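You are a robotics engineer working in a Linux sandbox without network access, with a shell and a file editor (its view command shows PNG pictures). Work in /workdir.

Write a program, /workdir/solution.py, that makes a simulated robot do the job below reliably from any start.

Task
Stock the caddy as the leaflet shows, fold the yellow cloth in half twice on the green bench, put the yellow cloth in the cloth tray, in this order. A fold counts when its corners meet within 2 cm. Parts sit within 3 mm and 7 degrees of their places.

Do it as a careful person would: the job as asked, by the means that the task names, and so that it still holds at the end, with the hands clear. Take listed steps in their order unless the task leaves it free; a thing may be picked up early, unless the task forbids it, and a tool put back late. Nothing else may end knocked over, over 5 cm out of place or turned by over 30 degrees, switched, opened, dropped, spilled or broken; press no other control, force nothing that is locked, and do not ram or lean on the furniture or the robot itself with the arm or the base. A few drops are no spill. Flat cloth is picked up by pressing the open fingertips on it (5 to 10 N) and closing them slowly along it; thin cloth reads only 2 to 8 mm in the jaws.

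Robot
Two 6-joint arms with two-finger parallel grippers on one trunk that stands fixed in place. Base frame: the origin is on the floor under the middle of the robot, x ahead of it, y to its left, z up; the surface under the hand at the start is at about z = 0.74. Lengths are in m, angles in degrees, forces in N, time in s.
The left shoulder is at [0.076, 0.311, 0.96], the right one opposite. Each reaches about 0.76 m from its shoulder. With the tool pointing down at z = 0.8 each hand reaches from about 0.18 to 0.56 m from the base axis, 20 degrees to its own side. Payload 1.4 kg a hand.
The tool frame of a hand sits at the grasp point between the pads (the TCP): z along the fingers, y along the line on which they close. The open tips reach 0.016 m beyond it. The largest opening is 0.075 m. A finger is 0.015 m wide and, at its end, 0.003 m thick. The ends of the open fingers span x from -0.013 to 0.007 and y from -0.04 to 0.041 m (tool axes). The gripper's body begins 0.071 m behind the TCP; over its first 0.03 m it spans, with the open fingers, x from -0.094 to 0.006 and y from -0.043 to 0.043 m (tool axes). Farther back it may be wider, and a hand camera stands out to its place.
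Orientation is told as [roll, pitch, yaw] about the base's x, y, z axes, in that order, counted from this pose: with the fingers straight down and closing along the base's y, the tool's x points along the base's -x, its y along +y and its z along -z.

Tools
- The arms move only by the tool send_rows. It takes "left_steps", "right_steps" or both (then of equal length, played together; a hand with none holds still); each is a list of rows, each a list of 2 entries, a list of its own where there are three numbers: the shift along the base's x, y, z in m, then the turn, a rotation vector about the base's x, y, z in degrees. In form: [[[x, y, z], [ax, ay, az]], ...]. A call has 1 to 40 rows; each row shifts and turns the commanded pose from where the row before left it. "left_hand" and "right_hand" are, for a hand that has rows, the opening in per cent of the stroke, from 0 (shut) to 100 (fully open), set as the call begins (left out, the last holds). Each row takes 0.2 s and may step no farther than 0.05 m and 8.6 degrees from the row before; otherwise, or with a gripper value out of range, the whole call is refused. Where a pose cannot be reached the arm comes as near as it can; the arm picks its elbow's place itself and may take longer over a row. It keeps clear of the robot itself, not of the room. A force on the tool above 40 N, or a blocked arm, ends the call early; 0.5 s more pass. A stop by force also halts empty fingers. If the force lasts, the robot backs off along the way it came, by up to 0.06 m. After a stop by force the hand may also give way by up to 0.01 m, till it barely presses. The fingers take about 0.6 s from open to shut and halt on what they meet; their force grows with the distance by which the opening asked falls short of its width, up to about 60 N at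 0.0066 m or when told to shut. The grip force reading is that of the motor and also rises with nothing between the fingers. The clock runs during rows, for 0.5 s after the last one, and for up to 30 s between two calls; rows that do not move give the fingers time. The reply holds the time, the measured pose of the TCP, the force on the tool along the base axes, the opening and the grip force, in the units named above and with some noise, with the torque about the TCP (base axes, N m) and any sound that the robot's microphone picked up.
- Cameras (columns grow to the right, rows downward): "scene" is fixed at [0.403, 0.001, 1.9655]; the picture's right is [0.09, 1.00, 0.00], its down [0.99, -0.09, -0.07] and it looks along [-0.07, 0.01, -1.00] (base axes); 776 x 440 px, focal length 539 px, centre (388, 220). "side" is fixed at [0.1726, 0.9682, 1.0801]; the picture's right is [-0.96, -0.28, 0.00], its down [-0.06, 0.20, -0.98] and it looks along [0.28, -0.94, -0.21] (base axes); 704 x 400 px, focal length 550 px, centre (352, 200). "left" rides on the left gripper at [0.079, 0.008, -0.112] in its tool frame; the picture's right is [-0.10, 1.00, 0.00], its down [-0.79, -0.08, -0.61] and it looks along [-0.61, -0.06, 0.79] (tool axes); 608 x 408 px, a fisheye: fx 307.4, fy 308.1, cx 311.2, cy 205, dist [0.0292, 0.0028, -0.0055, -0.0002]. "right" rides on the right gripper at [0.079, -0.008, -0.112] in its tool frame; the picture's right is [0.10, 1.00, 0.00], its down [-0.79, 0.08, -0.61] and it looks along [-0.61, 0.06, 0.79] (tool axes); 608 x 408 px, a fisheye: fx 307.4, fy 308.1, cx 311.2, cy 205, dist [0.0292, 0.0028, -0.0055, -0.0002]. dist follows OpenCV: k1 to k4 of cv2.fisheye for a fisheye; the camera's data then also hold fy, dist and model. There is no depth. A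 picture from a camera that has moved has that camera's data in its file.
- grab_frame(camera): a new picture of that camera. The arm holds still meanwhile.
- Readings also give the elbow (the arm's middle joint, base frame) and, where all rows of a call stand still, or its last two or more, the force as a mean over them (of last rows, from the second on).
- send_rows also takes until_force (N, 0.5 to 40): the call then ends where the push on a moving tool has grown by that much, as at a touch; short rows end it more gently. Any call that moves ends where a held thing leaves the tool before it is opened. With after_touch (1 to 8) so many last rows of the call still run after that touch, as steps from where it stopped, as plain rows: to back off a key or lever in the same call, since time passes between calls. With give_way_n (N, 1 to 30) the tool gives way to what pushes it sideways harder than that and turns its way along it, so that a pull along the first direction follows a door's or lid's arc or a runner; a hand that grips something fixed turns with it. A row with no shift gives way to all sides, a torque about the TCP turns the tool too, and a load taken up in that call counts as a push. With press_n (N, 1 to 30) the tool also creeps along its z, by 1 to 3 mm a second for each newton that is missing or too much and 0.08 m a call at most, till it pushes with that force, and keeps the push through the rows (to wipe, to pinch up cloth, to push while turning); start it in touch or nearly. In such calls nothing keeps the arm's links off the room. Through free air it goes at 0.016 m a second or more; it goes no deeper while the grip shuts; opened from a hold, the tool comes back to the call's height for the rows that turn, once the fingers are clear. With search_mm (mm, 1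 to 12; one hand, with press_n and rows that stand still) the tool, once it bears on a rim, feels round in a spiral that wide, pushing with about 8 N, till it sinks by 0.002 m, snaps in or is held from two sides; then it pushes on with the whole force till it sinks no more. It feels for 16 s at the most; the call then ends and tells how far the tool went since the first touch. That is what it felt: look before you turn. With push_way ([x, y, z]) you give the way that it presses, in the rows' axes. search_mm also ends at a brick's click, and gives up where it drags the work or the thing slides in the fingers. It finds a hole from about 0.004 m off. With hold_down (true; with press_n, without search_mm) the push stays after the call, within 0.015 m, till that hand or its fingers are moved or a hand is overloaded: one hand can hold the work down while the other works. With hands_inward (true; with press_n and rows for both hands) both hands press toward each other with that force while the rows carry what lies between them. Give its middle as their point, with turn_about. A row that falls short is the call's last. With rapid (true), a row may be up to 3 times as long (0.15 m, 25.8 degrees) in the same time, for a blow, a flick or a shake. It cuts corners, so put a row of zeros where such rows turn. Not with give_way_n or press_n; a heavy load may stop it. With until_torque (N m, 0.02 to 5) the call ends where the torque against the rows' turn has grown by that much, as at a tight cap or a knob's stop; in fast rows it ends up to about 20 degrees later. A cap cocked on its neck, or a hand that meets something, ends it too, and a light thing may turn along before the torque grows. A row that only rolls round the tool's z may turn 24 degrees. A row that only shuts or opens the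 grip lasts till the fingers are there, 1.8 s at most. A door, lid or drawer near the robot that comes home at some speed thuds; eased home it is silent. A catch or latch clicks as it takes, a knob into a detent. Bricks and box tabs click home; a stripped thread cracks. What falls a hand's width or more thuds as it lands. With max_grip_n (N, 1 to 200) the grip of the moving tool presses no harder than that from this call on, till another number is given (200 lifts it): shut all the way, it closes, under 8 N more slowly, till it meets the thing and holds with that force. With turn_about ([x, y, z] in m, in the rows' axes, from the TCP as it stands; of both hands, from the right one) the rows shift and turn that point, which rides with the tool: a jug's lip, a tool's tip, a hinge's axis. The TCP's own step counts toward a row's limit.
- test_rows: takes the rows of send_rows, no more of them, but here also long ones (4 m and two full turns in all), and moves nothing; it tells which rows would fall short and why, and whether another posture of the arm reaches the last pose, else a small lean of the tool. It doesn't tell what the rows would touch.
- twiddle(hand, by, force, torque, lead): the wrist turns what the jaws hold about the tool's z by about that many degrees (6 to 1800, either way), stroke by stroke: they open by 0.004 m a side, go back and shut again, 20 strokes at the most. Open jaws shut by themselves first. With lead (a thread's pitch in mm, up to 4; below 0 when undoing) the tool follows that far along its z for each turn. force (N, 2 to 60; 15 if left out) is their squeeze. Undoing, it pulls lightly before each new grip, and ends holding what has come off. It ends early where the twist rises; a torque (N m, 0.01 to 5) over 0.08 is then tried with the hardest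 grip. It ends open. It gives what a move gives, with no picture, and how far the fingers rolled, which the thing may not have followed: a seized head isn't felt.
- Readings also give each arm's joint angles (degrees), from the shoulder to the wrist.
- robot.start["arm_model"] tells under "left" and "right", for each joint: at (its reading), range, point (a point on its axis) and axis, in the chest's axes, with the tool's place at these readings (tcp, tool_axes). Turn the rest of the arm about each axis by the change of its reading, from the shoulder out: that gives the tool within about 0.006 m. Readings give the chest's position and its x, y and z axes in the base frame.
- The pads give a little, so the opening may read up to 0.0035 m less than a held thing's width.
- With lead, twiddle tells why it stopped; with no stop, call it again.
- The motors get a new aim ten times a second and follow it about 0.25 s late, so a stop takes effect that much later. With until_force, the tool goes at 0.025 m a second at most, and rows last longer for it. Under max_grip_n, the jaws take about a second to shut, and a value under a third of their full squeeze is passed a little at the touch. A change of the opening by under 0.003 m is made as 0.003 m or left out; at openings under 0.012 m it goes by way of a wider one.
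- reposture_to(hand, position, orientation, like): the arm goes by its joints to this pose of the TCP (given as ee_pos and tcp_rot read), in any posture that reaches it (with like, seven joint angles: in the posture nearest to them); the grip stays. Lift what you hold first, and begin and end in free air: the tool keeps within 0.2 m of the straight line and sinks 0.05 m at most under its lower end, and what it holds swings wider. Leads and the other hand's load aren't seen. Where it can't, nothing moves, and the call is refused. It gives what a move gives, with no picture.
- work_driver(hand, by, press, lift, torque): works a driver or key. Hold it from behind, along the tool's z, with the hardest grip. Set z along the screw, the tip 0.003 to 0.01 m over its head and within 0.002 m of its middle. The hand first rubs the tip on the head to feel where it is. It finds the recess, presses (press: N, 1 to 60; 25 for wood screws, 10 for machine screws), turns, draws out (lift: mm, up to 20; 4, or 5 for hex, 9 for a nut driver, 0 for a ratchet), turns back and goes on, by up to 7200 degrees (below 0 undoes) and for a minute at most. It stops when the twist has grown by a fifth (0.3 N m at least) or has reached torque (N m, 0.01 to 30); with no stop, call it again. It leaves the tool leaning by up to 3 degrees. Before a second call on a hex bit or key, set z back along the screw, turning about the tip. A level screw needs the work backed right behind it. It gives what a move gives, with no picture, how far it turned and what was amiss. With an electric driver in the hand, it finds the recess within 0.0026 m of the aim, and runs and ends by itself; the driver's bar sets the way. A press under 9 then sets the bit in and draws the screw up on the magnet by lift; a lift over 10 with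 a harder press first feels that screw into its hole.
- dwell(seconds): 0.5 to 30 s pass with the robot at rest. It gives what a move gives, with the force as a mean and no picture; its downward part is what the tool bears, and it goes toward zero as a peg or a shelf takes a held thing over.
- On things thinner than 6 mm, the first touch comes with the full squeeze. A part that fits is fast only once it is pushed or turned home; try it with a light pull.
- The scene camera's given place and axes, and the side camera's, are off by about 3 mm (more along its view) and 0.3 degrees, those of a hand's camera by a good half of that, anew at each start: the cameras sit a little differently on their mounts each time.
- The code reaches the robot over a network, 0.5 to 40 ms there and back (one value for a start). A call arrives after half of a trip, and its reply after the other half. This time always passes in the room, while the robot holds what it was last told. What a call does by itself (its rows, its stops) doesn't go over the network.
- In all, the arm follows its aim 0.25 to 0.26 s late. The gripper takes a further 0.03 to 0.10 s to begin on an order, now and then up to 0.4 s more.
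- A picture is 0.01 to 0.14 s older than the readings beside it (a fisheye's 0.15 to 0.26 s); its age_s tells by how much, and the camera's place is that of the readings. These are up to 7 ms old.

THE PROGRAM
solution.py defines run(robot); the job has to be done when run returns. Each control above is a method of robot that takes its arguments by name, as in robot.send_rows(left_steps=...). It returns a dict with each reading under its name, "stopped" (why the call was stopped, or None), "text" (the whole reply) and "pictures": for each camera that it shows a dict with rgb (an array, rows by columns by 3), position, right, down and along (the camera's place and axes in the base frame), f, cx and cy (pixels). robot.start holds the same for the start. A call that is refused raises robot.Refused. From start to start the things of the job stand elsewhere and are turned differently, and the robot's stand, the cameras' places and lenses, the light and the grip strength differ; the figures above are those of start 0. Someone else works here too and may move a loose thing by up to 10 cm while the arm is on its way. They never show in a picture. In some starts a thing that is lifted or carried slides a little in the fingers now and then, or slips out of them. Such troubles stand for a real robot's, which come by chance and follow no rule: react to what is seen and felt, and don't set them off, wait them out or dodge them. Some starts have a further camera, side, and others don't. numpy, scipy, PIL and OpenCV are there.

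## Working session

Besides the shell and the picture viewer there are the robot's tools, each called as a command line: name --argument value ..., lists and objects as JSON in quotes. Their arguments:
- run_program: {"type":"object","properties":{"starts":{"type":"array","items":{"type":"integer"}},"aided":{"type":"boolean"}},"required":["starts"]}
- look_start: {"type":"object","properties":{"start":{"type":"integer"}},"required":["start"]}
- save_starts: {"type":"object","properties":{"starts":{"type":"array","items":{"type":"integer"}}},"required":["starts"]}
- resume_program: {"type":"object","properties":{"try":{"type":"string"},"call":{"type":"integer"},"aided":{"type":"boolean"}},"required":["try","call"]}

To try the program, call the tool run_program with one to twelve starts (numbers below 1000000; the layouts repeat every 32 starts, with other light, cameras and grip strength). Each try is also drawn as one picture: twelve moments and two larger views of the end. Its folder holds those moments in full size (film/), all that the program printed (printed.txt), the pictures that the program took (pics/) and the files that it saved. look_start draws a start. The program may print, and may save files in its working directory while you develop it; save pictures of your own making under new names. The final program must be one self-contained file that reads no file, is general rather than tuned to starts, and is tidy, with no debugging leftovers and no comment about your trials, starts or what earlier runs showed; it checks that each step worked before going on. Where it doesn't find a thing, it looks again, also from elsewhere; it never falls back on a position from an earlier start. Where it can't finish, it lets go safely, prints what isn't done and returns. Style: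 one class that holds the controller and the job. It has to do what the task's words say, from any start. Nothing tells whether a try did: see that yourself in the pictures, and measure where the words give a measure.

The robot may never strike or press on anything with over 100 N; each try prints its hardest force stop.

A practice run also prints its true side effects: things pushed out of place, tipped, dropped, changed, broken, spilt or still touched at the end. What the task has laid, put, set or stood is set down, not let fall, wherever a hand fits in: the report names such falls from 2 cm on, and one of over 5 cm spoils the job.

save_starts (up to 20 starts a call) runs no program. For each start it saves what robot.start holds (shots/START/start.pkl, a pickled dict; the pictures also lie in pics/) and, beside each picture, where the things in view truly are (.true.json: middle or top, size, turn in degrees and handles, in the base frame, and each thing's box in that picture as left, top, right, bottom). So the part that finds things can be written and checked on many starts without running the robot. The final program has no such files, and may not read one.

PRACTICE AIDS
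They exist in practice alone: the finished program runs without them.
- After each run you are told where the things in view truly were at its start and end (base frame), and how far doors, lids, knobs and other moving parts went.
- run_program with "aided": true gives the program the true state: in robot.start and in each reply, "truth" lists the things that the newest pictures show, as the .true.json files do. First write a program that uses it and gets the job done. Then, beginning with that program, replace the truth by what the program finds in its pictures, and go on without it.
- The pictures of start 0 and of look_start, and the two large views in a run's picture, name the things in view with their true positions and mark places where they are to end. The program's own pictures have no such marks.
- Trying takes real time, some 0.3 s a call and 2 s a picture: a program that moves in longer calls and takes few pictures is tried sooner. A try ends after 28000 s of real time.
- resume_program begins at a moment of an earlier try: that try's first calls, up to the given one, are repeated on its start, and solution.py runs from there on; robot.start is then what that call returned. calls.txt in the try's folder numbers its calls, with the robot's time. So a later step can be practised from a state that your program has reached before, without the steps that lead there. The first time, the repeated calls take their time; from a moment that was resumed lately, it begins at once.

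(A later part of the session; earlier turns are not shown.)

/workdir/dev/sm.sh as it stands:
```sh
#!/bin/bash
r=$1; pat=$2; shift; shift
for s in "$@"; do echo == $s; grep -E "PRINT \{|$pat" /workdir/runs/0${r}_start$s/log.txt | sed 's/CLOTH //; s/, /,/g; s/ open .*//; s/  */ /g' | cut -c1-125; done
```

run_program --starts '[7,39,29,61,3,35,26,58,10,42,19,51]' --aided true

```text
start 7: the program ran to its end; ended at 181 s after 99 calls; force stops 0; side effects: none; picture: runs/027_start7/film.png
truly, at the start (base frame, m): caddy middle [0.574, 0.314, 0.757], turned 98.0 degrees; blue tissue pack middle [0.458, 0.481, 0.775], turned 38.0 degrees; red air blower middle [0.371, 0.548, 0.797], turned 51.0 degrees; dropper bottle middle [0.38, 0.383, 0.787], turned 57.0 degrees; purple inspection torch middle [0.302, 0.396, 0.775], turned -173.0 degrees; swab tube middle [0.286, 0.45, 0.779], turned 27.0 degrees; finger cot jar middle [0.385, 0.454, 0.77], turned -137.0 degrees; yellow cloth middle [0.488, 0.025, 0.742], its own corners [[0.329, 0.161, 0.741], [0.353, -0.134, 0.741], [0.646, -0.095, 0.741], [0.625, 0.171, 0.741]], 95% lying open; green bench top [0.63, 0.05, 0.74], turned 90.0 degrees; cloth tray top [0.421, -0.315, 0.744], turned 101.0 degrees; cloth tray middle [0.421, -0.315, 0.751], turned -79.0 degrees
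truly, at the end (base frame, m): caddy middle [0.574, 0.314, 0.757], turned 98.0 degrees; blue tissue pack middle [0.458, 0.481, 0.775], turned 38.0 degrees; red air blower middle [0.371, 0.548, 0.797], turned 51.0 degrees; dropper bottle middle [0.38, 0.383, 0.787], turned 57.0 degrees; purple inspection torch middle [0.302, 0.396, 0.775], turned -173.0 degrees; swab tube middle [0.286, 0.45, 0.779], turned 27.0 degrees; finger cot jar middle [0.385, 0.454, 0.77], turned -137.0 degrees; yellow cloth middle [0.424, -0.34, 0.749], its own corners [[0.473, -0.243, 0.752], [0.431, -0.346, 0.747], [0.482, -0.286, 0.758], [0.477, -0.247, 0.745]], 28% lying open; green bench top [0.63, 0.05, 0.74], turned 90.0 degrees; cloth tray top [0.421, -0.315, 0.744], turned 101.0 degrees; cloth tray middle [0.421, -0.315, 0.751], turned -79.0 degrees
FOLD1 [-8.  4. 17.] [16. 38. 16.]
FOLD2 [[14, 32, 0], [-42, -60, -6], [10, 0, 14], [17, 28, -8]] 108
TRAY [[7, 38, 2], [-35, -66, -4], [16, -6, 8], [11, 34, -6]] 111

start 39: the program ran to its end; ended at 181 s after 100 calls; force stops 0; side effects: none; picture: runs/027_start39/film.png
truly, at the start (base frame, m): caddy middle [0.574, 0.314, 0.757], turned 98.0 degrees; blue tissue pack middle [0.458, 0.481, 0.775], turned 38.0 degrees; red air blower middle [0.371, 0.548, 0.797], turned 51.0 degrees; dropper bottle middle [0.38, 0.383, 0.787], turned 57.0 degrees; purple inspection torch middle [0.302, 0.396, 0.775], turned -173.0 degrees; swab tube middle [0.286, 0.45, 0.779], turned 27.0 degrees; finger cot jar middle [0.385, 0.454, 0.77], turned -137.0 degrees; yellow cloth middle [0.488, 0.025, 0.742], its own corners [[0.329, 0.161, 0.741], [0.353, -0.134, 0.741], [0.646, -0.095, 0.741], [0.625, 0.171, 0.741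]], 95% lying open; green bench top [0.63, 0.05, 0.74], turned 90.0 degrees; cloth tray top [0.421, -0.315, 0.744], turned 101.0 degrees; cloth tray middle [0.421, -0.315, 0.751], turned -79.0 degrees
truly, at the end (base frame, m): caddy middle [0.574, 0.314, 0.757], turned 98.0 degrees; blue tissue pack middle [0.458, 0.481, 0.775], turned 38.0 degrees; red air blower middle [0.371, 0.548, 0.797], turned 51.0 degrees; dropper bottle middle [0.38, 0.383, 0.787], turned 57.0 degrees; purple inspection torch middle [0.302, 0.396, 0.775], turned -173.0 degrees; swab tube middle [0.286, 0.45, 0.779], turned 27.0 degrees; finger cot jar middle [0.385, 0.454, 0.77], turned -137.0 degrees; yellow cloth middle [0.423, -0.342, 0.751], its own corners [[0.453, -0.252, 0.747], [0.491, -0.274, 0.745], [0.507, -0.294, 0.745], [0.471, -0.248, 0.745]], 29% lying open; green bench top [0.63, 0.05, 0.74], turned 90.0 degrees; cloth tray top [0.421, -0.315, 0.744], turned 101.0 degrees; cloth tray middle [0.421, -0.315, 0.751], turned -79.0 degrees
FOLD1 [-21. -18.   2.] [ 3. 17.  5.]
FOLD2 [[-20, 17, 1], [10, -8, -1], [10, -21, 0], [0, 13, -1]] 48
TRAY [[-28, 15, 2], [10, -7, 0], [26, -27, 0], [-10, 19, 0]] 68

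start 29: the program ran to its end; ended at 183 s after 100 calls; force stops 0; side effects: ck cloth on the floor; picture: runs/027_start29/film.png
truly, at the start (base frame, m): caddy middle [0.534, 0.373, 0.757], turned -53.0 degrees; blue tissue pack middle [0.345, 0.459, 0.775], turned 62.0 degrees; red air blower middle [0.509, 0.14, 0.797], turned 52.0 degrees; dropper bottle middle [0.343, 0.284, 0.787], turned 119.0 degrees; purple inspection torch middle [0.33, 0.197, 0.775], turned -144.0 degrees; swab tube middle [0.423, 0.214, 0.779], turned 150.0 degrees; finger cot jar middle [0.249, 0.204, 0.77], turned 116.0 degrees; yellow cloth middle [0.425, -0.063, 0.742], its own corners [[0.256, 0.06, 0.741], [0.303, -0.232, 0.741], [0.592, -0.171, 0.741], [0.551, 0.093, 0.741]], 95% lying open; green bench top [0.63, -0.05, 0.74], turned 90.0 degrees; cloth tray top [0.536, -0.376, 0.744], turned 111.0 degrees; red grating case middle [0.4, 0.91, 0.749], turned -98.0 degrees
truly, at the end (base frame, m): caddy middle [0.534, 0.373, 0.757], turned -53.0 degrees; blue tissue pack middle [0.345, 0.459, 0.775], turned 62.0 degrees; red air blower middle [0.509, 0.14, 0.797], turned 52.0 degrees; dropper bottle middle [0.343, 0.284, 0.787], turned 119.0 degrees; purple inspection torch middle [0.33, 0.197, 0.775], turned -144.0 degrees; swab tube middle [0.423, 0.214, 0.779], turned 150.0 degrees; finger cot jar middle [0.249, 0.204, 0.77], turned 116.0 degrees; yellow cloth middle [0.24, -0.364, 0.013], its own corners [[0.104, -0.402, 0.007], [0.272, -0.198, 0.013], [0.202, -0.337, 0.002], [0.17, -0.503, 0.002]], 40% lying open; green bench top [0.63, -0.05, 0.74], turned 90.0 degrees; cloth tray top [0.536, -0.376, 0.744], turned 111.0 degrees; cloth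 tray middle [0.536, -0.376, 0.751], turned -69.0 degrees
FOLD1 [ 1. -8. 16.] [ 3.  0. 12.]
FOLD2 [[-6, -23, 101], [-74, 0, -154], [15, -1, -43], [65, 23, 96]] 287
TRAY [[-83, -42, 1], [85, 162, 7], [15, 23, -4], [-17, -143, -4]] 322

start 61: the program ran to its end; ended at 174 s after 100 calls; force stops 0; side effects: none; picture: runs/027_start61/film.png
truly, at the start (base frame, m): caddy middle [0.534, 0.373, 0.757], turned -53.0 degrees; blue tissue pack middle [0.345, 0.459, 0.775], turned 62.0 degrees; red air blower middle [0.509, 0.14, 0.797], turned 52.0 degrees; dropper bottle middle [0.343, 0.284, 0.787], turned 119.0 degrees; purple inspection torch middle [0.33, 0.197, 0.775], turned -144.0 degrees; swab tube middle [0.423, 0.214, 0.779], turned 150.0 degrees; finger cot jar middle [0.249, 0.204, 0.77], turned 116.0 degrees; yellow cloth middle [0.425, -0.063, 0.742], its own corners [[0.256, 0.06, 0.741], [0.303, -0.232, 0.741], [0.592, -0.171, 0.741], [0.551, 0.093, 0.741]], 95% lying open; green bench top [0.63, -0.05, 0.74], turned 90.0 degrees; cloth tray top [0.536, -0.376, 0.744], turned 111.0 degrees; cloth tray middle [0.536, -0.376, 0.751], turned -69.0 degrees
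truly, at the end (base frame, m): caddy middle [0.534, 0.373, 0.757], turned -53.0 degrees; blue tissue pack middle [0.345, 0.459, 0.775], turned 62.0 degrees; red air blower middle [0.509, 0.14, 0.797], turned 52.0 degrees; dropper bottle middle [0.343, 0.284, 0.787], turned 119.0 degrees; purple inspection torch middle [0.33, 0.197, 0.775], turned -144.0 degrees; swab tube middle [0.423, 0.214, 0.779], turned 150.0 degrees; finger cot jar middle [0.249, 0.204, 0.77], turned 116.0 degrees; yellow cloth middle [0.381, -0.304, 0.752], its own corners [[0.479, -0.268, 0.76], [0.323, -0.486, 0.746], [0.483, -0.277, 0.741], [0.364, -0.121, 0.741]], 42% lying open; green bench top [0.63, -0.05, 0.74], turned 90.0 degrees; cloth tray top [0.536, -0.376, 0.744], turned 111.0 degrees; cloth tray middle [0.536, -0.376, 0.751], turned -69.0 degrees
FOLD1 [ 115. -147.   19.] [-160. -209.    5.]
FOLD2 [[67, 20, 13], [-89, -198, -1], [71, 11, -6], [-48, 167, -6]] 367
TRAY [[67, 20, 13], [-89, -198, -1], [71, 11, -6], [-48, 167, -6]] 367

start 3: the program ran to its end; ended at 180 s after 99 calls; force stops 0; side effects: none; picture: runs/027_start3/film.png
truly, at the start (base frame, m): caddy middle [0.551, 0.327, 0.757], turned 92.0 degrees; blue tissue pack middle [0.369, 0.578, 0.775], turned -3.0 degrees; red air blower middle [0.496, 0.544, 0.797], turned -48.0 degrees; dropper bottle middle [0.377, 0.332, 0.787], turned 12.0 degrees; purple inspection torch middle [0.445, 0.308, 0.775], turned 104.0 degrees; swab tube middle [0.417, 0.39, 0.779], turned 87.0 degrees; finger cot jar middle [0.325, 0.434, 0.77], turned 38.0 degrees; yellow cloth middle [0.471, 0.031, 0.742], its own corners [[0.326, 0.181, 0.741], [0.321, -0.115, 0.741], [0.617, -0.104, 0.741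], [0.622, 0.163, 0.741]], 95% lying open; green bench top [0.68, 0.05, 0.74], turned 90.0 degrees; cloth tray top [0.537, -0.242, 0.744], turned 102.0 degrees; cloth tray middle [0.537, -0.242, 0.751], turned -78.0 degrees
truly, at the end (base frame, m): caddy middle [0.551, 0.327, 0.757], turned 92.0 degrees; blue tissue pack middle [0.369, 0.578, 0.775], turned -3.0 degrees; red air blower middle [0.496, 0.544, 0.797], turned -48.0 degrees; dropper bottle middle [0.377, 0.332, 0.787], turned 12.0 degrees; purple inspection torch middle [0.445, 0.308, 0.775], turned 104.0 degrees; swab tube middle [0.417, 0.39, 0.779], turned 87.0 degrees; finger cot jar middle [0.325, 0.434, 0.77], turned 38.0 degrees; yellow cloth middle [0.529, -0.251, 0.751], its own corners [[0.563, -0.145, 0.746], [0.553, -0.152, 0.749], [0.639, -0.283, 0.745], [0.566, -0.147, 0.745]], 31% lying open; green bench top [0.68, 0.05, 0.74], turned 90.0 degrees; cloth tray top [0.537, -0.242, 0.744], turned 102.0 degrees
FOLD1 [-1. -5.  2.] [ 4.  0. 16.]
FOLD2 [[-5, 42, 1], [-14, 34, 2], [22, -123, -1], [-4, 46, -1]] 171
TRAY [[-17, 37, 0], [-27, 30, 3], [59, -101, -1], [-14, 35, -1]] 158

start 35: the program ran to its end; ended at 181 s after 99 calls; force stops 0; side effects: none; picture: runs/027_start35/film.png
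truly, at the start (base frame, m): caddy middle [0.551, 0.327, 0.757], turned 92.0 degrees; blue tissue pack middle [0.369, 0.579, 0.775], turned -3.0 degrees; red air blower middle [0.496, 0.544, 0.797], turned -48.0 degrees; dropper bottle middle [0.377, 0.333, 0.787], turned 12.0 degrees; purple inspection torch middle [0.444, 0.308, 0.775], turned 104.0 degrees; swab tube middle [0.417, 0.39, 0.779], turned 87.0 degrees; finger cot jar middle [0.325, 0.434, 0.77], turned 38.0 degrees; yellow cloth middle [0.471, 0.031, 0.742], its own corners [[0.326, 0.182, 0.741], [0.321, -0.114, 0.741], [0.617, -0.104, 0.741], [0.622, 0.163, 0.741]], 95% lying open; green bench top [0.68, 0.05, 0.74], turned 90.0 degrees; cloth tray top [0.537, -0.241, 0.744], turned 102.0 degrees; cloth tray middle [0.537, -0.241, 0.751], turned -78.0 degrees
truly, at the end (base frame, m): caddy middle [0.551, 0.327, 0.757], turned 92.0 degrees; blue tissue pack middle [0.369, 0.579, 0.775], turned -3.0 degrees; red air blower middle [0.496, 0.544, 0.797], turned -48.0 degrees; dropper bottle middle [0.377, 0.333, 0.787], turned 12.0 degrees; purple inspection torch middle [0.444, 0.308, 0.775], turned 104.0 degrees; swab tube middle [0.417, 0.39, 0.779], turned 87.0 degrees; finger cot jar middle [0.325, 0.434, 0.77], turned 38.0 degrees; yellow cloth middle [0.541, -0.239, 0.749], its own corners [[0.589, -0.162, 0.746], [0.604, -0.153, 0.745], [0.621, -0.176, 0.753], [0.591, -0.163, 0.745]], 28% lying open; green bench top [0.68, 0.05, 0.74], turned 90.0 degrees; cloth tray top [0.537, -0.241, 0.744], turned 102.0 degrees
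FOLD1 [-2. -8.  2.] [ 1.  9. 11.]
FOLD2 [[-8, -8, -3], [6, 11, -4], [5, 5, 10], [-4, -9, -4]] 24
TRAY [[-12, 2, -1], [3, 10, -2], [20, -12, 6], [-10, 0, -2]] 36

start 26: the program ran to its end; ended at 176 s after 100 calls; force stops 0; side effects: none; picture: runs/027_start26/film.png
truly, at the start (base frame, m): caddy middle [0.504, 0.213, 0.757], turned -114.0 degrees; blue tissue pack middle [0.373, 0.302, 0.775], turned 168.0 degrees; red air blower middle [0.433, 0.499, 0.797], turned -83.0 degrees; dropper bottle middle [0.304, 0.25, 0.787], turned 143.0 degrees; purple inspection torch middle [0.32, 0.43, 0.775], turned -65.0 degrees; swab tube middle [0.527, 0.37, 0.779], turned -106.0 degrees; finger cot jar middle [0.291, 0.146, 0.77], turned -176.0 degrees; yellow cloth middle [0.488, -0.074, 0.742], its own corners [[0.318, 0.048, 0.741], [0.367, -0.244, 0.741], [0.655, -0.181, 0.741], [0.613, 0.083, 0.741]], 95% lying open; green bench top [0.63, -0.05, 0.74], turned 90.0 degrees; cloth tray top [0.424, -0.403, 0.744], turned 93.0 degrees; caddy leaflet middle [0.73, 0.203, 0.873], turned -88.0 degrees
truly, at the end (base frame, m): caddy middle [0.504, 0.213, 0.757], turned -114.0 degrees; blue tissue pack middle [0.373, 0.302, 0.775], turned 168.0 degrees; red air blower middle [0.433, 0.499, 0.797], turned -83.0 degrees; dropper bottle middle [0.304, 0.25, 0.787], turned 143.0 degrees; purple inspection torch middle [0.32, 0.43, 0.775], turned -65.0 degrees; swab tube middle [0.527, 0.37, 0.779], turned -106.0 degrees; finger cot jar middle [0.291, 0.146, 0.77], turned -176.0 degrees; yellow cloth middle [0.421, -0.429, 0.75], its own corners [[0.481, -0.369, 0.746], [0.477, -0.329, 0.745], [0.492, -0.359, 0.754], [0.469, -0.354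, 0.745]], 28% lying open; green bench top [0.63, -0.05, 0.74], turned 90.0 degrees; cloth tray top [0.424, -0.403, 0.744], turned 93.0 degrees; cloth tray middle [0.424, -0.403, 0.751], turned -87.0 degrees
FOLD1 [  7. -16.   0.] [-21.  -9.  20.]
FOLD2 [[4, 10, -12], [-6, -6, 28], [9, -26, -4], [-8, 22, -12]] 51
TRAY [[1, -16, -2], [-3, 24, -2], [12, -6, 6], [-11, -1, -2]] 40

start 58: the program ran to its end; ended at 182 s after 99 calls; force stops 0; side effects: none; picture: runs/027_start58/film.png
truly, at the start (base frame, m): caddy middle [0.504, 0.213, 0.757], turned -114.0 degrees; blue tissue pack middle [0.373, 0.302, 0.775], turned 168.0 degrees; red air blower middle [0.433, 0.5, 0.797], turned -83.0 degrees; dropper bottle middle [0.304, 0.25, 0.787], turned 143.0 degrees; purple inspection torch middle [0.319, 0.43, 0.775], turned -65.0 degrees; swab tube middle [0.527, 0.371, 0.779], turned -106.0 degrees; finger cot jar middle [0.291, 0.146, 0.77], turned -176.0 degrees; yellow cloth middle [0.488, -0.074, 0.742], its own corners [[0.318, 0.048, 0.741], [0.367, -0.244, 0.741], [0.655, -0.18, 0.741], [0.612, 0.083, 0.741]], 95% lying open; green bench top [0.63, -0.05, 0.74], turned 90.0 degrees; cloth tray top [0.424, -0.403, 0.744], turned 93.0 degrees; caddy leaflet middle [0.73, 0.203, 0.873], turned -88.0 degrees
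truly, at the end (base frame, m): caddy middle [0.504, 0.213, 0.757], turned -114.0 degrees; blue tissue pack middle [0.373, 0.302, 0.775], turned 168.0 degrees; red air blower middle [0.433, 0.5, 0.797], turned -83.0 degrees; dropper bottle middle [0.304, 0.25, 0.787], turned 143.0 degrees; purple inspection torch middle [0.319, 0.43, 0.775], turned -65.0 degrees; swab tube middle [0.527, 0.371, 0.779], turned -106.0 degrees; finger cot jar middle [0.291, 0.146, 0.77], turned -176.0 degrees; yellow cloth middle [0.421, -0.425, 0.749], its own corners [[0.466, -0.339, 0.746], [0.484, -0.343, 0.745], [0.505, -0.377, 0.745], [0.45, -0.327, 0.746]], 29% lying open; green bench top [0.63, -0.05, 0.74], turned 90.0 degrees; cloth tray top [0.424, -0.403, 0.744], turned 93.0 degrees; cloth tray middle [0.424, -0.403, 0.751], turned -87.0 degrees
FOLD1 [  4. -15.  16.] [-3.  5. 10.]
FOLD2 [[-9, 5, 0], [17, 0, -2], [15, -25, 5], [-24, 19, -2]] 59
TRAY [[-10, 8, 0], [8, 4, 0], [29, -30, 0], [-26, 20, 0]] 74

start 10: the program ran to its end; ended at 189 s after 99 calls; force stops 0; side effects: none; picture: runs/027_start10/film.png
truly, at the start (base frame, m): caddy middle [0.67, 0.238, 0.757], turned 75.0 degrees; blue tissue pack middle [0.498, 0.405, 0.775], turned -140.0 degrees; red air blower middle [0.507, 0.227, 0.797], turned 137.0 degrees; dropper bottle middle [0.409, 0.38, 0.787], turned 135.0 degrees; purple inspection torch middle [0.526, 0.155, 0.775], turned -29.0 degrees; swab tube middle [0.462, 0.164, 0.779], turned -123.0 degrees; finger cot jar middle [0.405, 0.234, 0.77], turned 8.0 degrees; yellow cloth middle [0.601, -0.083, 0.742], its own corners [[0.459, 0.07, 0.741], [0.449, -0.226, 0.741], [0.744, -0.221, 0.741], [0.754, 0.046, 0.741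]], 94% lying open; green bench top [0.73, -0.05, 0.74], turned 90.0 degrees; cloth tray top [0.573, -0.418, 0.744], turned 97.0 degrees
truly, at the end (base frame, m): caddy middle [0.67, 0.238, 0.757], turned 75.0 degrees; blue tissue pack middle [0.498, 0.405, 0.775], turned -140.0 degrees; red air blower middle [0.507, 0.227, 0.797], turned 137.0 degrees; dropper bottle middle [0.409, 0.38, 0.787], turned 135.0 degrees; purple inspection torch middle [0.526, 0.155, 0.775], turned -29.0 degrees; swab tube middle [0.462, 0.164, 0.779], turned -123.0 degrees; finger cot jar middle [0.405, 0.234, 0.77], turned 8.0 degrees; yellow cloth middle [0.586, -0.435, 0.752], its own corners [[0.596, -0.367, 0.748], [0.561, -0.358, 0.745], [0.646, -0.35, 0.745], [0.624, -0.354, 0.745]], 26% lying open; green bench top [0.73, -0.05, 0.74], turned 90.0 degrees; cloth tray top [0.573, -0.418, 0.744], turned 97.0 degrees; cloth tray middle [0.573, -0.418, 0.751], turned -83.0 degrees
FOLD1 [-22.  -6.  18.] [-61.  10.  12.]
FOLD2 [[-15, -14, 2], [-32, 10, -1], [33, 6, -1], [15, -4, -1]] 65
TRAY [[-11, -10, 2], [-46, -1, -1], [39, 7, -1], [17, 3, -1]] 85

start 42: the program ran to its end; ended at 148 s after 77 calls; force stops 0; side effects: ck cloth is still touched; picture: runs/027_start42/film.png
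truly, at the start (base frame, m): caddy middle [0.67, 0.238, 0.757], turned 75.0 degrees; blue tissue pack middle [0.497, 0.405, 0.775], turned -139.0 degrees; red air blower middle [0.507, 0.227, 0.797], turned 137.0 degrees; dropper bottle middle [0.408, 0.38, 0.787], turned 135.0 degrees; purple inspection torch middle [0.526, 0.155, 0.775], turned -29.0 degrees; swab tube middle [0.462, 0.164, 0.779], turned -123.0 degrees; finger cot jar middle [0.405, 0.234, 0.77], turned 8.0 degrees; yellow cloth middle [0.601, -0.083, 0.742], its own corners [[0.459, 0.07, 0.741], [0.449, -0.225, 0.741], [0.744, -0.22, 0.741], [0.754, 0.046, 0.741]], 94% lying open; green bench top [0.73, -0.05, 0.74], turned 90.0 degrees; cloth tray top [0.573, -0.418, 0.744], turned 97.0 degrees
truly, at the end (base frame, m): caddy middle [0.67, 0.238, 0.757], turned 75.0 degrees; blue tissue pack middle [0.497, 0.405, 0.775], turned -139.0 degrees; red air blower middle [0.507, 0.227, 0.797], turned 137.0 degrees; dropper bottle middle [0.408, 0.38, 0.787], turned 135.0 degrees; purple inspection torch middle [0.526, 0.155, 0.775], turned -29.0 degrees; swab tube middle [0.462, 0.164, 0.779], turned -123.0 degrees; finger cot jar middle [0.405, 0.234, 0.77], turned 8.0 degrees; yellow cloth middle [0.191, -0.487, 0.793], its own corners [[0.216, -0.535, 0.716], [0.201, -0.494, 0.979], [0.112, -0.555, 0.752], [0.221, -0.434, 0.599]], 17% lying open; green bench top [0.73, -0.05, 0.74], turned 90.0 degrees; cloth tray top [0.573, -0.418, 0.744], turned 97.0 degrees; cloth tray middle [0.573, -0.418, 0.751], turned -83.0 degrees
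FOLD1 [-48. -12.   6.] [-47.  -6.  18.]
FOLD2 [[28, -30, -46], [13, 8, 217], [-79, -52, -9], [39, 73, -161]] 384
EXC RuntimeError('there is no way to the tray')

start 19: the program ran to its end; ended at 186 s after 99 calls; force stops 0; side effects: none; picture: runs/027_start19/film.png
truly, at the start (base frame, m): caddy middle [0.698, 0.357, 0.757], turned -88.0 degrees; blue tissue pack middle [0.523, 0.41, 0.775], turned -113.0 degrees; red air blower middle [0.421, 0.367, 0.797], turned 42.0 degrees; dropper bottle middle [0.451, 0.275, 0.787], turned -1.0 degrees; purple inspection torch middle [0.411, 0.49, 0.775], turned 164.0 degrees; swab tube middle [0.499, 0.317, 0.779], turned 59.0 degrees; finger cot jar middle [0.585, 0.281, 0.77], turned 53.0 degrees; yellow cloth middle [0.593, 0.027, 0.742], its own corners [[0.424, 0.15, 0.741], [0.471, -0.142, 0.741], [0.76, -0.081, 0.741], [0.718, 0.183, 0.741]], 95% lying open; green bench top [0.73, 0.05, 0.74], turned 90.0 degrees; cloth tray top [0.532, -0.316, 0.744], turned 75.0 degrees
truly, at the end (base frame, m): caddy middle [0.698, 0.357, 0.757], turned -88.0 degrees; blue tissue pack middle [0.523, 0.41, 0.775], turned -113.0 degrees; red air blower middle [0.421, 0.367, 0.797], turned 42.0 degrees; dropper bottle middle [0.451, 0.275, 0.787], turned -1.0 degrees; purple inspection torch middle [0.411, 0.49, 0.775], turned 164.0 degrees; swab tube middle [0.499, 0.317, 0.779], turned 59.0 degrees; finger cot jar middle [0.585, 0.281, 0.77], turned 53.0 degrees; yellow cloth middle [0.505, -0.272, 0.76], its own corners [[0.582, -0.335, 0.745], [0.592, -0.235, 0.745], [0.429, -0.235, 0.741], [0.583, -0.151, 0.764]], 35% lying open; green bench top [0.73, 0.05, 0.74], turned 90.0 degrees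; cloth tray top [0.542, -0.25, 0.744], turned 70.0 degrees
FOLD1 [ -24. -193.  -23.] [ -47. -251.   21.]
FOLD2 [[20, -88, -5], [17, 28, 24], [-84, -8, -9], [47, 68, -9]] 157
TRAY [[36, -96, -4], [46, 4, -4], [-118, 4, -8], [36, 88, 15]] 185

start 51: the program ran to its end; ended at 194 s after 99 calls; force stops 0; side effects: none; picture: runs/027_start51/film.png
truly, at the start (base frame, m): caddy middle [0.698, 0.357, 0.757], turned -88.0 degrees; blue tissue pack middle [0.523, 0.41, 0.775], turned -113.0 degrees; red air blower middle [0.421, 0.367, 0.797], turned 42.0 degrees; dropper bottle middle [0.451, 0.275, 0.787], turned -1.0 degrees; purple inspection torch middle [0.411, 0.49, 0.775], turned 164.0 degrees; swab tube middle [0.499, 0.317, 0.779], turned 59.0 degrees; finger cot jar middle [0.585, 0.281, 0.77], turned 53.0 degrees; yellow cloth middle [0.593, 0.027, 0.742], its own corners [[0.424, 0.15, 0.741], [0.471, -0.142, 0.741], [0.76, -0.081, 0.741], [0.718, 0.183, 0.741]], 95% lying open; green bench top [0.73, 0.05, 0.74], turned 90.0 degrees; cloth tray top [0.532, -0.316, 0.744], turned 75.0 degrees; cloth tray middle [0.532, -0.316, 0.751], turned -105.0 degrees
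truly, at the end (base frame, m): caddy middle [0.698, 0.357, 0.757], turned -88.0 degrees; blue tissue pack middle [0.523, 0.41, 0.775], turned -113.0 degrees; red air blower middle [0.421, 0.367, 0.797], turned 42.0 degrees; dropper bottle middle [0.451, 0.275, 0.787], turned -1.0 degrees; purple inspection torch middle [0.411, 0.49, 0.775], turned 164.0 degrees; swab tube middle [0.499, 0.317, 0.779], turned 59.0 degrees; finger cot jar middle [0.585, 0.281, 0.77], turned 53.0 degrees; yellow cloth middle [0.536, -0.341, 0.75], its own corners [[0.62, -0.3, 0.747], [0.618, -0.301, 0.748], [0.626, -0.32, 0.76], [0.626, -0.297, 0.745]], 26% lying open; green bench top [0.73, 0.05, 0.74], turned 90.0 degrees; cloth tray top [0.531, -0.319, 0.744], turned 76.0 degrees; cloth tray middle [0.531, -0.319, 0.751], turned -104.0 degrees
FOLD1 [-10.  -3.  10.] [-8.  5. 16.]
FOLD2 [[-4, 5, -4], [-10, 2, -2], [10, -11, 12], [4, 5, -6]] 28
TRAY [[-2, 4, -3], [-4, 4, -2], [4, -16, 10], [4, 8, -5]] 27
```

```bash
cd /workdir; for r in 014 015 016 017 018 019 020 021 022; do echo "== $r: $(ls -d runs/${r}_* | wc -l) $(grep -hoE 'def (fold\w*|slide\w*|lay\w*|hang\w*|gather\w*)' $(ls -d runs/${r}_* | head -1)/solution.py | tr '\n' ' ')"; for d in runs/${r}_*; do echo "$(basename $d | cut -c5-): $(grep -vE '^\{' $d/printed.txt | tr '\n' ' ' | sed 's/  */ /g; s/\. / /g; s/, /,/g' | cut -c1-190)"; done; done
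```

```text
== 014: 6 def layd 
start0: EXC RuntimeError('right hand out of reach,approached as far as the arm can: row 18 (row 18: the arm would meet the other arm; short by 0.01 m and 5.0 degrees)') 
start11: EXC RuntimeError('stopped in row 12 (left hand): the arm was blocked (arm near the other arm); the commanded pose is now the measured one') 
start14: EXC RuntimeError('right hand out of reach,approached as far as the arm can: row 14 (row 14: the arm would meet the other arm; short by 0.004 m and 2.0 degrees)') 
start30: EXC RuntimeError('right hand out of reach,approached as far as the arm can: row 16 (row 16: the arm would meet the other arm; short by 0.004 m and 2.0 degrees)') 
start4: EXC RuntimeError('right hand out of reach,approached as far as the arm can: row 25 (row 25: the arm would meet the other arm; short by 0.004 m and 2.0 degrees)') 
start8: EXC RuntimeError('right hand out of reach,approached as far as the arm can: row 16 (row 16: the arm would meet the other arm; short by 0.005 m and 2.0 degrees)') 
== 015: 4 def layd 
start0: F1 {'op': 0.04,'roll': 0,'op2': 0.04,'map': 1} [-1 0.] [-7 1.] [ 23 293.] [ 17 294.] F2 [[4.0,2.0],[-13.0,4.0],[4.0,-10.0],[6.0,4.0]] 21.400934559032695 
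start14: EXC RuntimeError('stopped in row 5 (left hand): the held thing left the tool; the commanded pose is now the measured one') 
start4: F1 {'op': 0.03,'roll': 20,'op2': 0.05} [-48 38.] [33 41.] [-60 293.] [ 21 296.] F2 [[-25.0,118.0],[-26.0,-114.0],[29.0,-17.0],[22.0,12.0]] 232.00431030478723 
start8: F1 {'op': 0.05,'roll': 20,'op2': 0.06} [-1 2.] [-21 16.] [ 21 284.] [ 1 298.] F2 [[-11.0,20.0],[-6.0,-17.0],[10.0,-10.0],[7.0,6.0]] 38.40572873934304 
== 016: 10 def fold_frame def laying def slide_cloth def hang_and_lay def fold_once def fold_twice 
start0: F1 [-7,0] [-8,0] FOLD2 [[-20,18],[4,-7],[15,-11],[2,-1]] 45 TRAY [[11,12],[-7,-4],[-8,0],[4,-8]] 25 
start10: F1 [-6,2] [-6,0] FOLD2 [[-11,20],[0,-6],[5,-8],[5,-6]] 31 EXC RuntimeError('there is no way to the tray') 
start11: F1 [-7,-1] [-8,-3] FOLD2 [[-4,44],[-8,-33],[4,-44],[8,33]] 88 TRAY [[-14,49],[4,-41],[8,-53],[2,46]] 104 
start14: EXC RuntimeError('the fingers do not get hold of the cloth') 
start17: F1 [-11,6] [-66,-30] FOLD2 [[-1,-12],[-96,-2],[72,-12],[25,26]] 168 TRAY [[-34,43],[-16,44],[32,-66],[20,-20]] 127 
start29: F1 [-13,-3] [-8,-3] FOLD2 [[-26,-4],[-6,-24],[12,4],[20,24]] 55 TRAY [[-32,-9],[4,-16],[11,3],[17,22]] 58 
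start30: F1 [-8,-3] [-6,-3] FOLD2 [[-54,24],[-32,-18],[28,-65],[58,58]] 127 TRAY [[10,-72],[0,-38],[-8,39],[-1,71]] 143 
start4: EXC RuntimeError('the cloth has been moved') 
start5: EXC RuntimeError('the cloth has been moved') 
start8: F1 [-4,1] [-7,1] EXC RuntimeError('the cloth has been moved') 
== 017: 12 def fold_frame def fold_ends def laying def slide_cloth def hang_and_lay def fold 
start0: way -1 survey [6,14] [-26,10] survey [-4,14] [-23,-5] survey [-11,9] [-16,-18] EXC RuntimeError('the cloth has been moved') 
start1: EXC RuntimeError('the cloth has been moved') 
start11: way -1 survey [-6,0] [-6,-3] survey [-2,4] [-4,4] way -1 FOLD2 [[15,62],[1,27],[-19,-57],[3,-32]] 124 TRAY [[160,59],[-70,-15],[-136,-79],[46,36]] 328 
start12: way -1 survey [-1,2] [-9,3] survey [1,-3] [-2,9] survey [1,-2] [-2,10] survey [1,-2] [-1,9] EXC RuntimeError('there is no room to fold the cloth') 
start14: way -1 survey [-8,-15] [22,-18] survey [16,-10] [18,22] EXC RuntimeError('the cloth has been moved') 
start20: way -1 survey [-8,5] [-26,5] survey [-5,9] [-17,21] survey [0,9] [-2,27] survey [2,10] [-1,27] EXC RuntimeError('there is no room to fold the cloth') 
start29: way -1 survey [-9,-3] [-7,-3] survey [-7,-5] [-5,-4] survey [-7,-5] [-5,-4] survey [-3,-8] [-2,-6] EXC RuntimeError('there is no room to fold the cloth') 
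start30: way -1 survey [-18,-18] [16,-12] survey [6,-24] [18,7] survey [15,-20] [14,13] EXC RuntimeError('the cloth has been moved') 
start4: EXC RuntimeError('the cloth has been moved') 
start5: EXC RuntimeError('the cloth has been moved') 
start8: way -1 survey [0,-1] [-3,-1] survey [1,0] [-1,-1] survey [1,-1] [0,-2] way -1 FOLD2 [[4,-14],[8,-4],[-5,4],[-6,14]] 29 EXC RuntimeError('stopped in row 10 (right hand): the held thing left t
start9: way -1 survey [-6,1] [-9,-1] survey [-1,-6] [-1,-8] way -1 FOLD2 [[-15,0],[29,-8],[-3,8],[-12,2]] 45 TRAY [[-23,-21],[-65,-48],[51,35],[38,35]] 143 
== 018: 0 
*: 
== 019: 12 def fold_once def fold_twice 
start10: FOLD1 [64,-2] [21,25] FOLD2 [[15,-7],[38,10],[4,-23],[-56,19]] 99 TRAY [[20,6],[33,11],[-2,-13],[-52,-5]] 88 
start19: FOLD1 [32,-3] [31,10] FOLD2 [[6,-26],[-30,-19],[-26,-22],[49,67]] 135 TRAY [[-20,42],[36,31],[34,-37],[-48,-35]] 107 
start26: EXC KeyError('tray') 
start29: FOLD1 [33,-7] [27,3] FOLD2 [[12,4],[2,-6],[-12,-6],[-2,6]] 33 TRAY [[-96,8],[-91,3],[78,-5],[109,-7]] 206 
start3: EXC KeyError('tray') 
start35: FOLD1 [37,-3] [46,15] FOLD2 [[6,89],[27,48],[-5,-217],[-27,81]] 306 EXC RuntimeError('there is no way to the tray') 
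start39: EXC KeyError('tray') 
start42: FOLD1 [27,-10] [25,12] FOLD2 [[10,2],[9,2],[-13,-6],[-5,2]] 27 TRAY [[-27,26],[25,-22],[1,-26],[0,22]] 71 
start51: FOLD1 [32,-3] [22,9] FOLD2 [[25,-10],[5,9],[-9,-9],[-20,10]] 49 TRAY [[154,-120],[-40,64],[-54,52],[-60,3]] 271 
start58: FOLD1 [39,-6] [30,8] FOLD2 [[10,-5],[16,-11],[-16,-16],[-10,31]] 63 TRAY [[14,-3],[20,-8],[-5,-9],[-29,21]] 60 
start61: FOLD1 [35,7] [28,20] FOLD2 [[20,4],[4,4],[-10,-16],[-15,8]] 42 TRAY [[17,11],[5,5],[-10,-10],[-13,-6]] 42 
start7: EXC KeyError('tray') 
== 020: 12 def fold_stations def fold_strain def fold def fold_once def fold_twice 
start10: FOLD1 [-13,1] [-2,4] FOLD2 [[4,2],[-6,-4],[-6,-8],[8,10]] 30 TRAY [[21,-45],[17,-49],[-69,131],[32,-38]] 200 
start19: FOLD1 [-2,-16] [-16,1] EXC RuntimeError('there is no room to fold the cloth') 
start26: FOLD1 [-27,-2] [-26,2] FOLD2 [[-10,-3],[-12,-8],[-4,-14],[24,25]] 51 TRAY [[36,-74],[-56,74],[-58,68],[78,-66]] 193 
start29: FOLD1 [-7,-7] [-13,0] FOLD2 [[-2,-2],[0,-2],[10,0],[-6,4]] 28 TRAY [[10,-54],[-39,-18],[16,116],[14,-44]] 169 
start3: FOLD1 [-11,-1] [-3,10] FOLD2 [[0,27],[2,-18],[-7,-30],[6,21]] 70 EXC RuntimeError('there is no way to the tray') 
start35: EXC RuntimeError('the cloth has been moved') 
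start39: FOLD1 [-10,-10] [-9,7] FOLD2 [[-16,-36],[-6,-57],[0,-65],[21,157]] 223 TRAY [[-19,-94],[10,-108],[56,64],[-47,139]] 254 
start42: FOLD1 [-16,-1] [-18,0] FOLD2 [[-12,2],[6,-6],[15,-11],[-8,15]] 40 TRAY [[-16,-6],[-7,-6],[35,8],[-11,4]] 53 
start51: FOLD1 [-8,-15] [-23,6] EXC RuntimeError('there is no room to fold the cloth') 
start58: FOLD1 [-12,-8] [-9,0] FOLD2 [[0,1],[-2,-7],[4,-7],[-1,12]] 30 TRAY [[-14,-84],[-11,-88],[21,92],[4,80]] 184 
start61: EXC RuntimeError('the cloth has been moved') 
start7: FOLD1 [-15,-6] [-55,33] FOLD2 [[-10,-46],[-36,-31],[21,-68],[26,144]] 212 TRAY [[0,-68],[-28,-31],[19,-67],[10,165]] 234 
== 021: 12 def fold_stations def fold_strain def fold def fold_once def fold_twice 
start10: EXC RuntimeError('stopped in row 5 (right hand): the held thing left the tool; the commanded pose is now the measured one') 
start19: EXC RuntimeError('stopped in row 6 (right hand): the held thing left the tool; the commanded pose is now the measured one') 
start26: EXC RuntimeError('stopped in row 5 (right hand): the held thing left the tool; the commanded pose is now the measured one') 
start29: EXC RuntimeError('stopped in row 5 (left hand): the held thing left the tool; the commanded pose is now the measured one') 
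start3: EXC RuntimeError('stopped in row 5 (left hand): the held thing left the tool; the commanded pose is now the measured one') 
start35: FOLD1 [-11 -4 2.] [-9 2 6.] EXC RuntimeError('there is no room to fold the cloth') 
start39: EXC RuntimeError('stopped in row 6 (right hand): the held thing left the tool; the commanded pose is now the measured one') 
start42: EXC RuntimeError('stopped in row 5 (right hand): the held thing left the tool; the commanded pose is now the measured one') 
start51: EXC RuntimeError('stopped in row 5 (left hand): the held thing left the tool; the commanded pose is now the measured one') 
start58: FOLD1 [-288 -48 0.] [-288 -54 0.] FOLD2 [[-52,136,0],[-144,-86,0],[148,-64,0],[48,14,2]] 294 TRAY [[-52,136,0],[-143,-88,0],[147,-64,0],[49,16,2]] 291 
start61: FOLD1 [-16 -9 15.] [-1 2 4.] FOLD2 [[-14,-9,-1],[8,-33,0],[9,-35,-4],[-2,77,5]] 113 TRAY [[-60,101,0],[52,-90,6],[60,-93,0],[-52,83,-6]] 228 
start7: EXC RuntimeError('stopped in row 5 (right hand): the held thing left the tool; the commanded pose is now the measured one') 
== 022: 12 def fold_stations def fold_strain def fold def fold_once def fold_twice 
start10: FOLD1 [-12 -9 2.] [ 0 18 15.] FOLD2 [[-9,-43,4],[-11,-42,0],[-15,-51,-2],[36,137,-2]] 195 TRAY [[23,-92,-5],[8,-98,-5],[-15,68,1],[-16,122,10]] 221 
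start19: FOLD1 [ 3 -16 9.] [-11 8 25.] FOLD2 [[-13,136,2],[14,-142,10],[18,-146,-6],[-19,151,-6]] 299 TRAY [[10,104,-11],[-26,-167,-1],[48,-102,23],[-34,166,-11]] 333 
start26: EXC RuntimeError('stopped in row 1 (left hand): the held thing left the tool; the commanded pose is now the measured one') 
start29: FOLD1 [ -5 -12 16.] [-13 9 14.] FOLD2 [[-3,7,0],[6,3,-3],[6,-27,6],[-8,16,-3]] 46 TRAY [[-9,8,1],[2,6,-2],[19,-27,2],[-13,12,-2]] 51 
start3: FOLD1 [ -4 -12 2.] [10 13 7.] FOLD2 [[1,63,0],[-52,4,4],[46,-139,-2],[6,71,-2]] 214 TRAY [[-20,58,12],[-52,-10,-8],[88,-118,-12],[-17,68,8]] 215 
start35: FOLD1 [-8 -1 13.] [-1 16 3.] FOLD2 [[-4,26,-7],[2,-11,13],[2,-42,4],[0,27,-9]] 70 TRAY [[-7,10,-3],[2,-17,4],[7,-3,5],[-3,10,-5]] 29 
start39: FOLD1 [-15 -16 2.] [-9 7 11.] FOLD2 [[-22,53,1],[-50,5,1],[80,-125,-1],[-7,67,-1]] 211 EXC RuntimeError('stopped in row 2 (right hand): the force on the tool passed its limit at 40 N (the re
start42: FOLD1 [-1 -5 3.] [ 1 12 2.] EXC RuntimeError('there is no room to fold the cloth') 
start51: FOLD1 [-5 -9 12.] [-6 2 9.] FOLD2 [[-6,62,-2],[-10,18,10],[31,-160,-4],[-16,79,-4]] 244 TRAY [[-6,62,-2],[-10,18,10],[31,-160,-4],[-16,79,-4]] 244 
start58: EXC RuntimeError('stopped in row 4 (right hand): the held thing left the tool; the commanded pose is now the measured one') 
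start61: FOLD1 [ -4 -11 13.] [-15 -6 3.] FOLD2 [[-24,51,2],[-16,32,1],[65,-144,-2],[-25,61,-2]] 224 TRAY [[-24,51,2],[-16,32,1],[65,-144,-2],[-25,61,-2]] 224 
start7: FOLD1 [-17 -11 2.] [-2 22 4.] FOLD2 [[-16,49,-4],[-24,-3,18],[48,-111,-6],[-8,66,-6]] 186 TRAY [[-17,47,-3],[-23,-12,14],[50,-94,-6],[-9,60,-6]] 165 ls: cannot access 'runs/018_*': No such file or directory
ls: cannot access 'runs/018_*': No such file or directory
grep: /solution.py: No such file or directory
grep: runs/018_*/printed.txt: No such file or directory
```

```bash
cd /workdir/dev; ./sm.sh 27 "PLAN[12]|TOUCH|PINCH|CLOTH (laid|swept)|TEXT" 61 19 29 42 3 | grep -v "^ *TEXT.*\[\]"
```

```text
== 61
[20 50] PLAN1 1.6 [ 436.9 -207.5 412.3 87.5] [(18,15),(18,15)]
[32 68] TOUCH [1.5 2.6] [3.2 2.4]
[34 74] PINCH left soft 2.5 firm 2.5 [-1.1 3. 12.6] right soft 3.2 firm 3.2 [-2.1 -0.3 12.9]
[45 85] laid [[387,70,754],[431,-192,775],[455,-212,741],[431,84,741]] top 0.775
[49 95] swept [[428,63,758],[472,-206,802],[497,-218,741],[436,74,741]] top 0.802
[52 104] PLAN2 1.6 right 0 (10,10,20)
[60 114] TOUCH [3.8 7.3]
[62 119] PINCH right soft 0.0 firm 0.0 [-3.9 -0.4 13.8]
[71 129] laid [[479,-268,760],[323,-486,746],[483,-277,741],[364,-121,741]] top 0.775
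[75 134] swept [[479,-268,760],[323,-486,746],[483,-277,741],[364,-121,741]] top 0.775
[85 148] TOUCH [3.2 9.1]
[87 153] PINCH right soft 0.0 firm 0.0 [-2.6 -1.5 10.9]
[96 166] laid [[479,-268,760],[323,-486,746],[483,-277,741],[364,-121,741]] top 0.775
== 19
[20 60] PLAN1 3.6 [ 495.1 -154.1 495.1 141.9] [(18,15),(18,15)]
[31 77] TOUCH [-1. -0.3] [4.2 3. ]
[33 83] PINCH left soft 3.1 firm 3.1 [-2. 0.4 9.5] right soft 2.6 firm 2.6 [-0.8 -1.1 8.4]
[44 95] laid [[492,125,760],[471,-144,752],[501,-157,741],[506,140,741]] top 0.765
[48 104] swept [[536,122,751],[512,-164,785],[542,-164,741],[526,134,741]] top 0.793
[51 114] PLAN2 4.3 right 0 (0,0,20)
[59 124] TOUCH [0.6 5.9]
[61 130] PINCH right soft 0.0 firm 0.0 [-1.2 -3.2 11.7]
[70 140] laid [[542,-330,745],[523,-202,777],[432,-257,741],[553,-161,742]] top 0.801
[74 145] swept [[549,-273,745],[546,-157,774],[445,-194,741],[576,-118,741]] top 0.798
[84 162] TOUCH [-1.5 4.2]
[86 167] PINCH right soft 2.2 firm 2.2 [-1.7 -1.2 11.7]
[95 179] laid [[581,-341,745],[590,-243,745],[430,-235,741],[579,-155,768]] top 0.796
== 29
[20 52] PLAN1 1.6 [ 435.6 -208.6 410.9 86.4] [(22,15),(22,15)]
[32 70] TOUCH [0.8 1.7] [1.7 0.9]
[34 76] PINCH left soft 2.8 firm 2.2 [-1.3 1.2 13.3] right soft 2.4 firm 2.4 [-0.1 -1.2 11.8]
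[45 87] laid [[393,60,756],[419,-206,767],[444,-225,741],[432,72,741]] top 0.772
[49 97] swept [[466,57,757],[449,-218,792],[475,-234,741],[464,65,741]] top 0.797
[52 107] PLAN2 1.1 right 0 (10,10,10)
[60 117] TOUCH [-1.9 0.3]
[62 122] PINCH right soft 2.8 firm 2.6 [-0.4 -0.1 13.3]
[71 130] laid [[470,45,749],[455,33,769],[473,17,752],[462,51,741]] top 0.785
[75 141] swept [[477,65,750],[464,70,781],[482,52,771],[470,72,741]] top 0.812
[85 157] TOUCH [0.5 7.2]
[87 161] PINCH right soft 0.0 firm 0.0 [-0.1 -0.8 10. ]
[96 175] laid [[104,-402,7],[272,-198,13],[202,-337,2],[170,-503,2]] top 0.052
== 42
[20 58] PLAN1 4.4 [ 506.9 -227.6 516.5 68.3] [(22,5),(22,15)]
[32 77] TOUCH [6.8 8.2] [4.8 3.6]
[34 83] PINCH left soft 2.9 firm 2.1 [ 1.2 1.1 12.1] right soft 2.7 firm 2.0 [-0.7 -0.2 11.7]
[45 95] laid [[476,53,756],[482,-216,767],[513,-239,741],[522,59,741]] top 0.772
[49 100] swept [[511,55,744],[514,-231,777],[546,-242,741],[571,55,741]] top 0.793
[52 110] PLAN2 2.1 right 0 (10,20,0)
[60 121] TOUCH [2.9 5.5]
[62 126] PINCH right soft 10.9 firm 7.7 [-3.8 -1.2 16.9]
[71 136] laid [[525,10,751],[518,-24,769],[573,-42,771],[569,27,741]] top 0.781
[75 142] swept [[530,52,744],[524,15,798],[585,15,795],[576,71,741]] top 0.809
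== 3
[20 52] PLAN1 3.2 [ 457.1 -117.1 461.7 178.9] [(18,15),(18,15)]
[31 65] TOUCH [2.4 3.4] [1.7 0.7]
[33 71] PINCH left soft 2.7 firm 2.1 [ 0.4 1.2 13.8] right soft 2.7 firm 2.7 [-1.5 -2.1 10.7]
[44 82] laid [[455,169,765],[420,-90,753],[462,-108,741],[470,188,741]] top 0.765
[48 87] swept [[505,195,743],[494,-99,757],[490,-99,741],[506,200,741]] top 0.757
[51 96] PLAN2 3.3 left 0 (20,20,20)
[59 113] TOUCH [-1.1 4.9]
[61 118] PINCH left soft 2.9 firm 2.5 [ 2.3 -2.5 11.8]
[70 128] laid [[504,186,743],[480,156,781],[531,22,741],[505,191,741]] top 0.781
[74 137] swept [[504,187,743],[495,179,744],[531,22,741],[505,191,741]] top 0.777
[84 156] TOUCH [0.5 5.2]
[86 161] PINCH right soft 6.9 firm 6.9 [-3.3 -2.8 12.1]
[95 173] laid [[563,-146,746],[554,-153,749],[631,-274,751],[566,-147,745]] top 0.795
```

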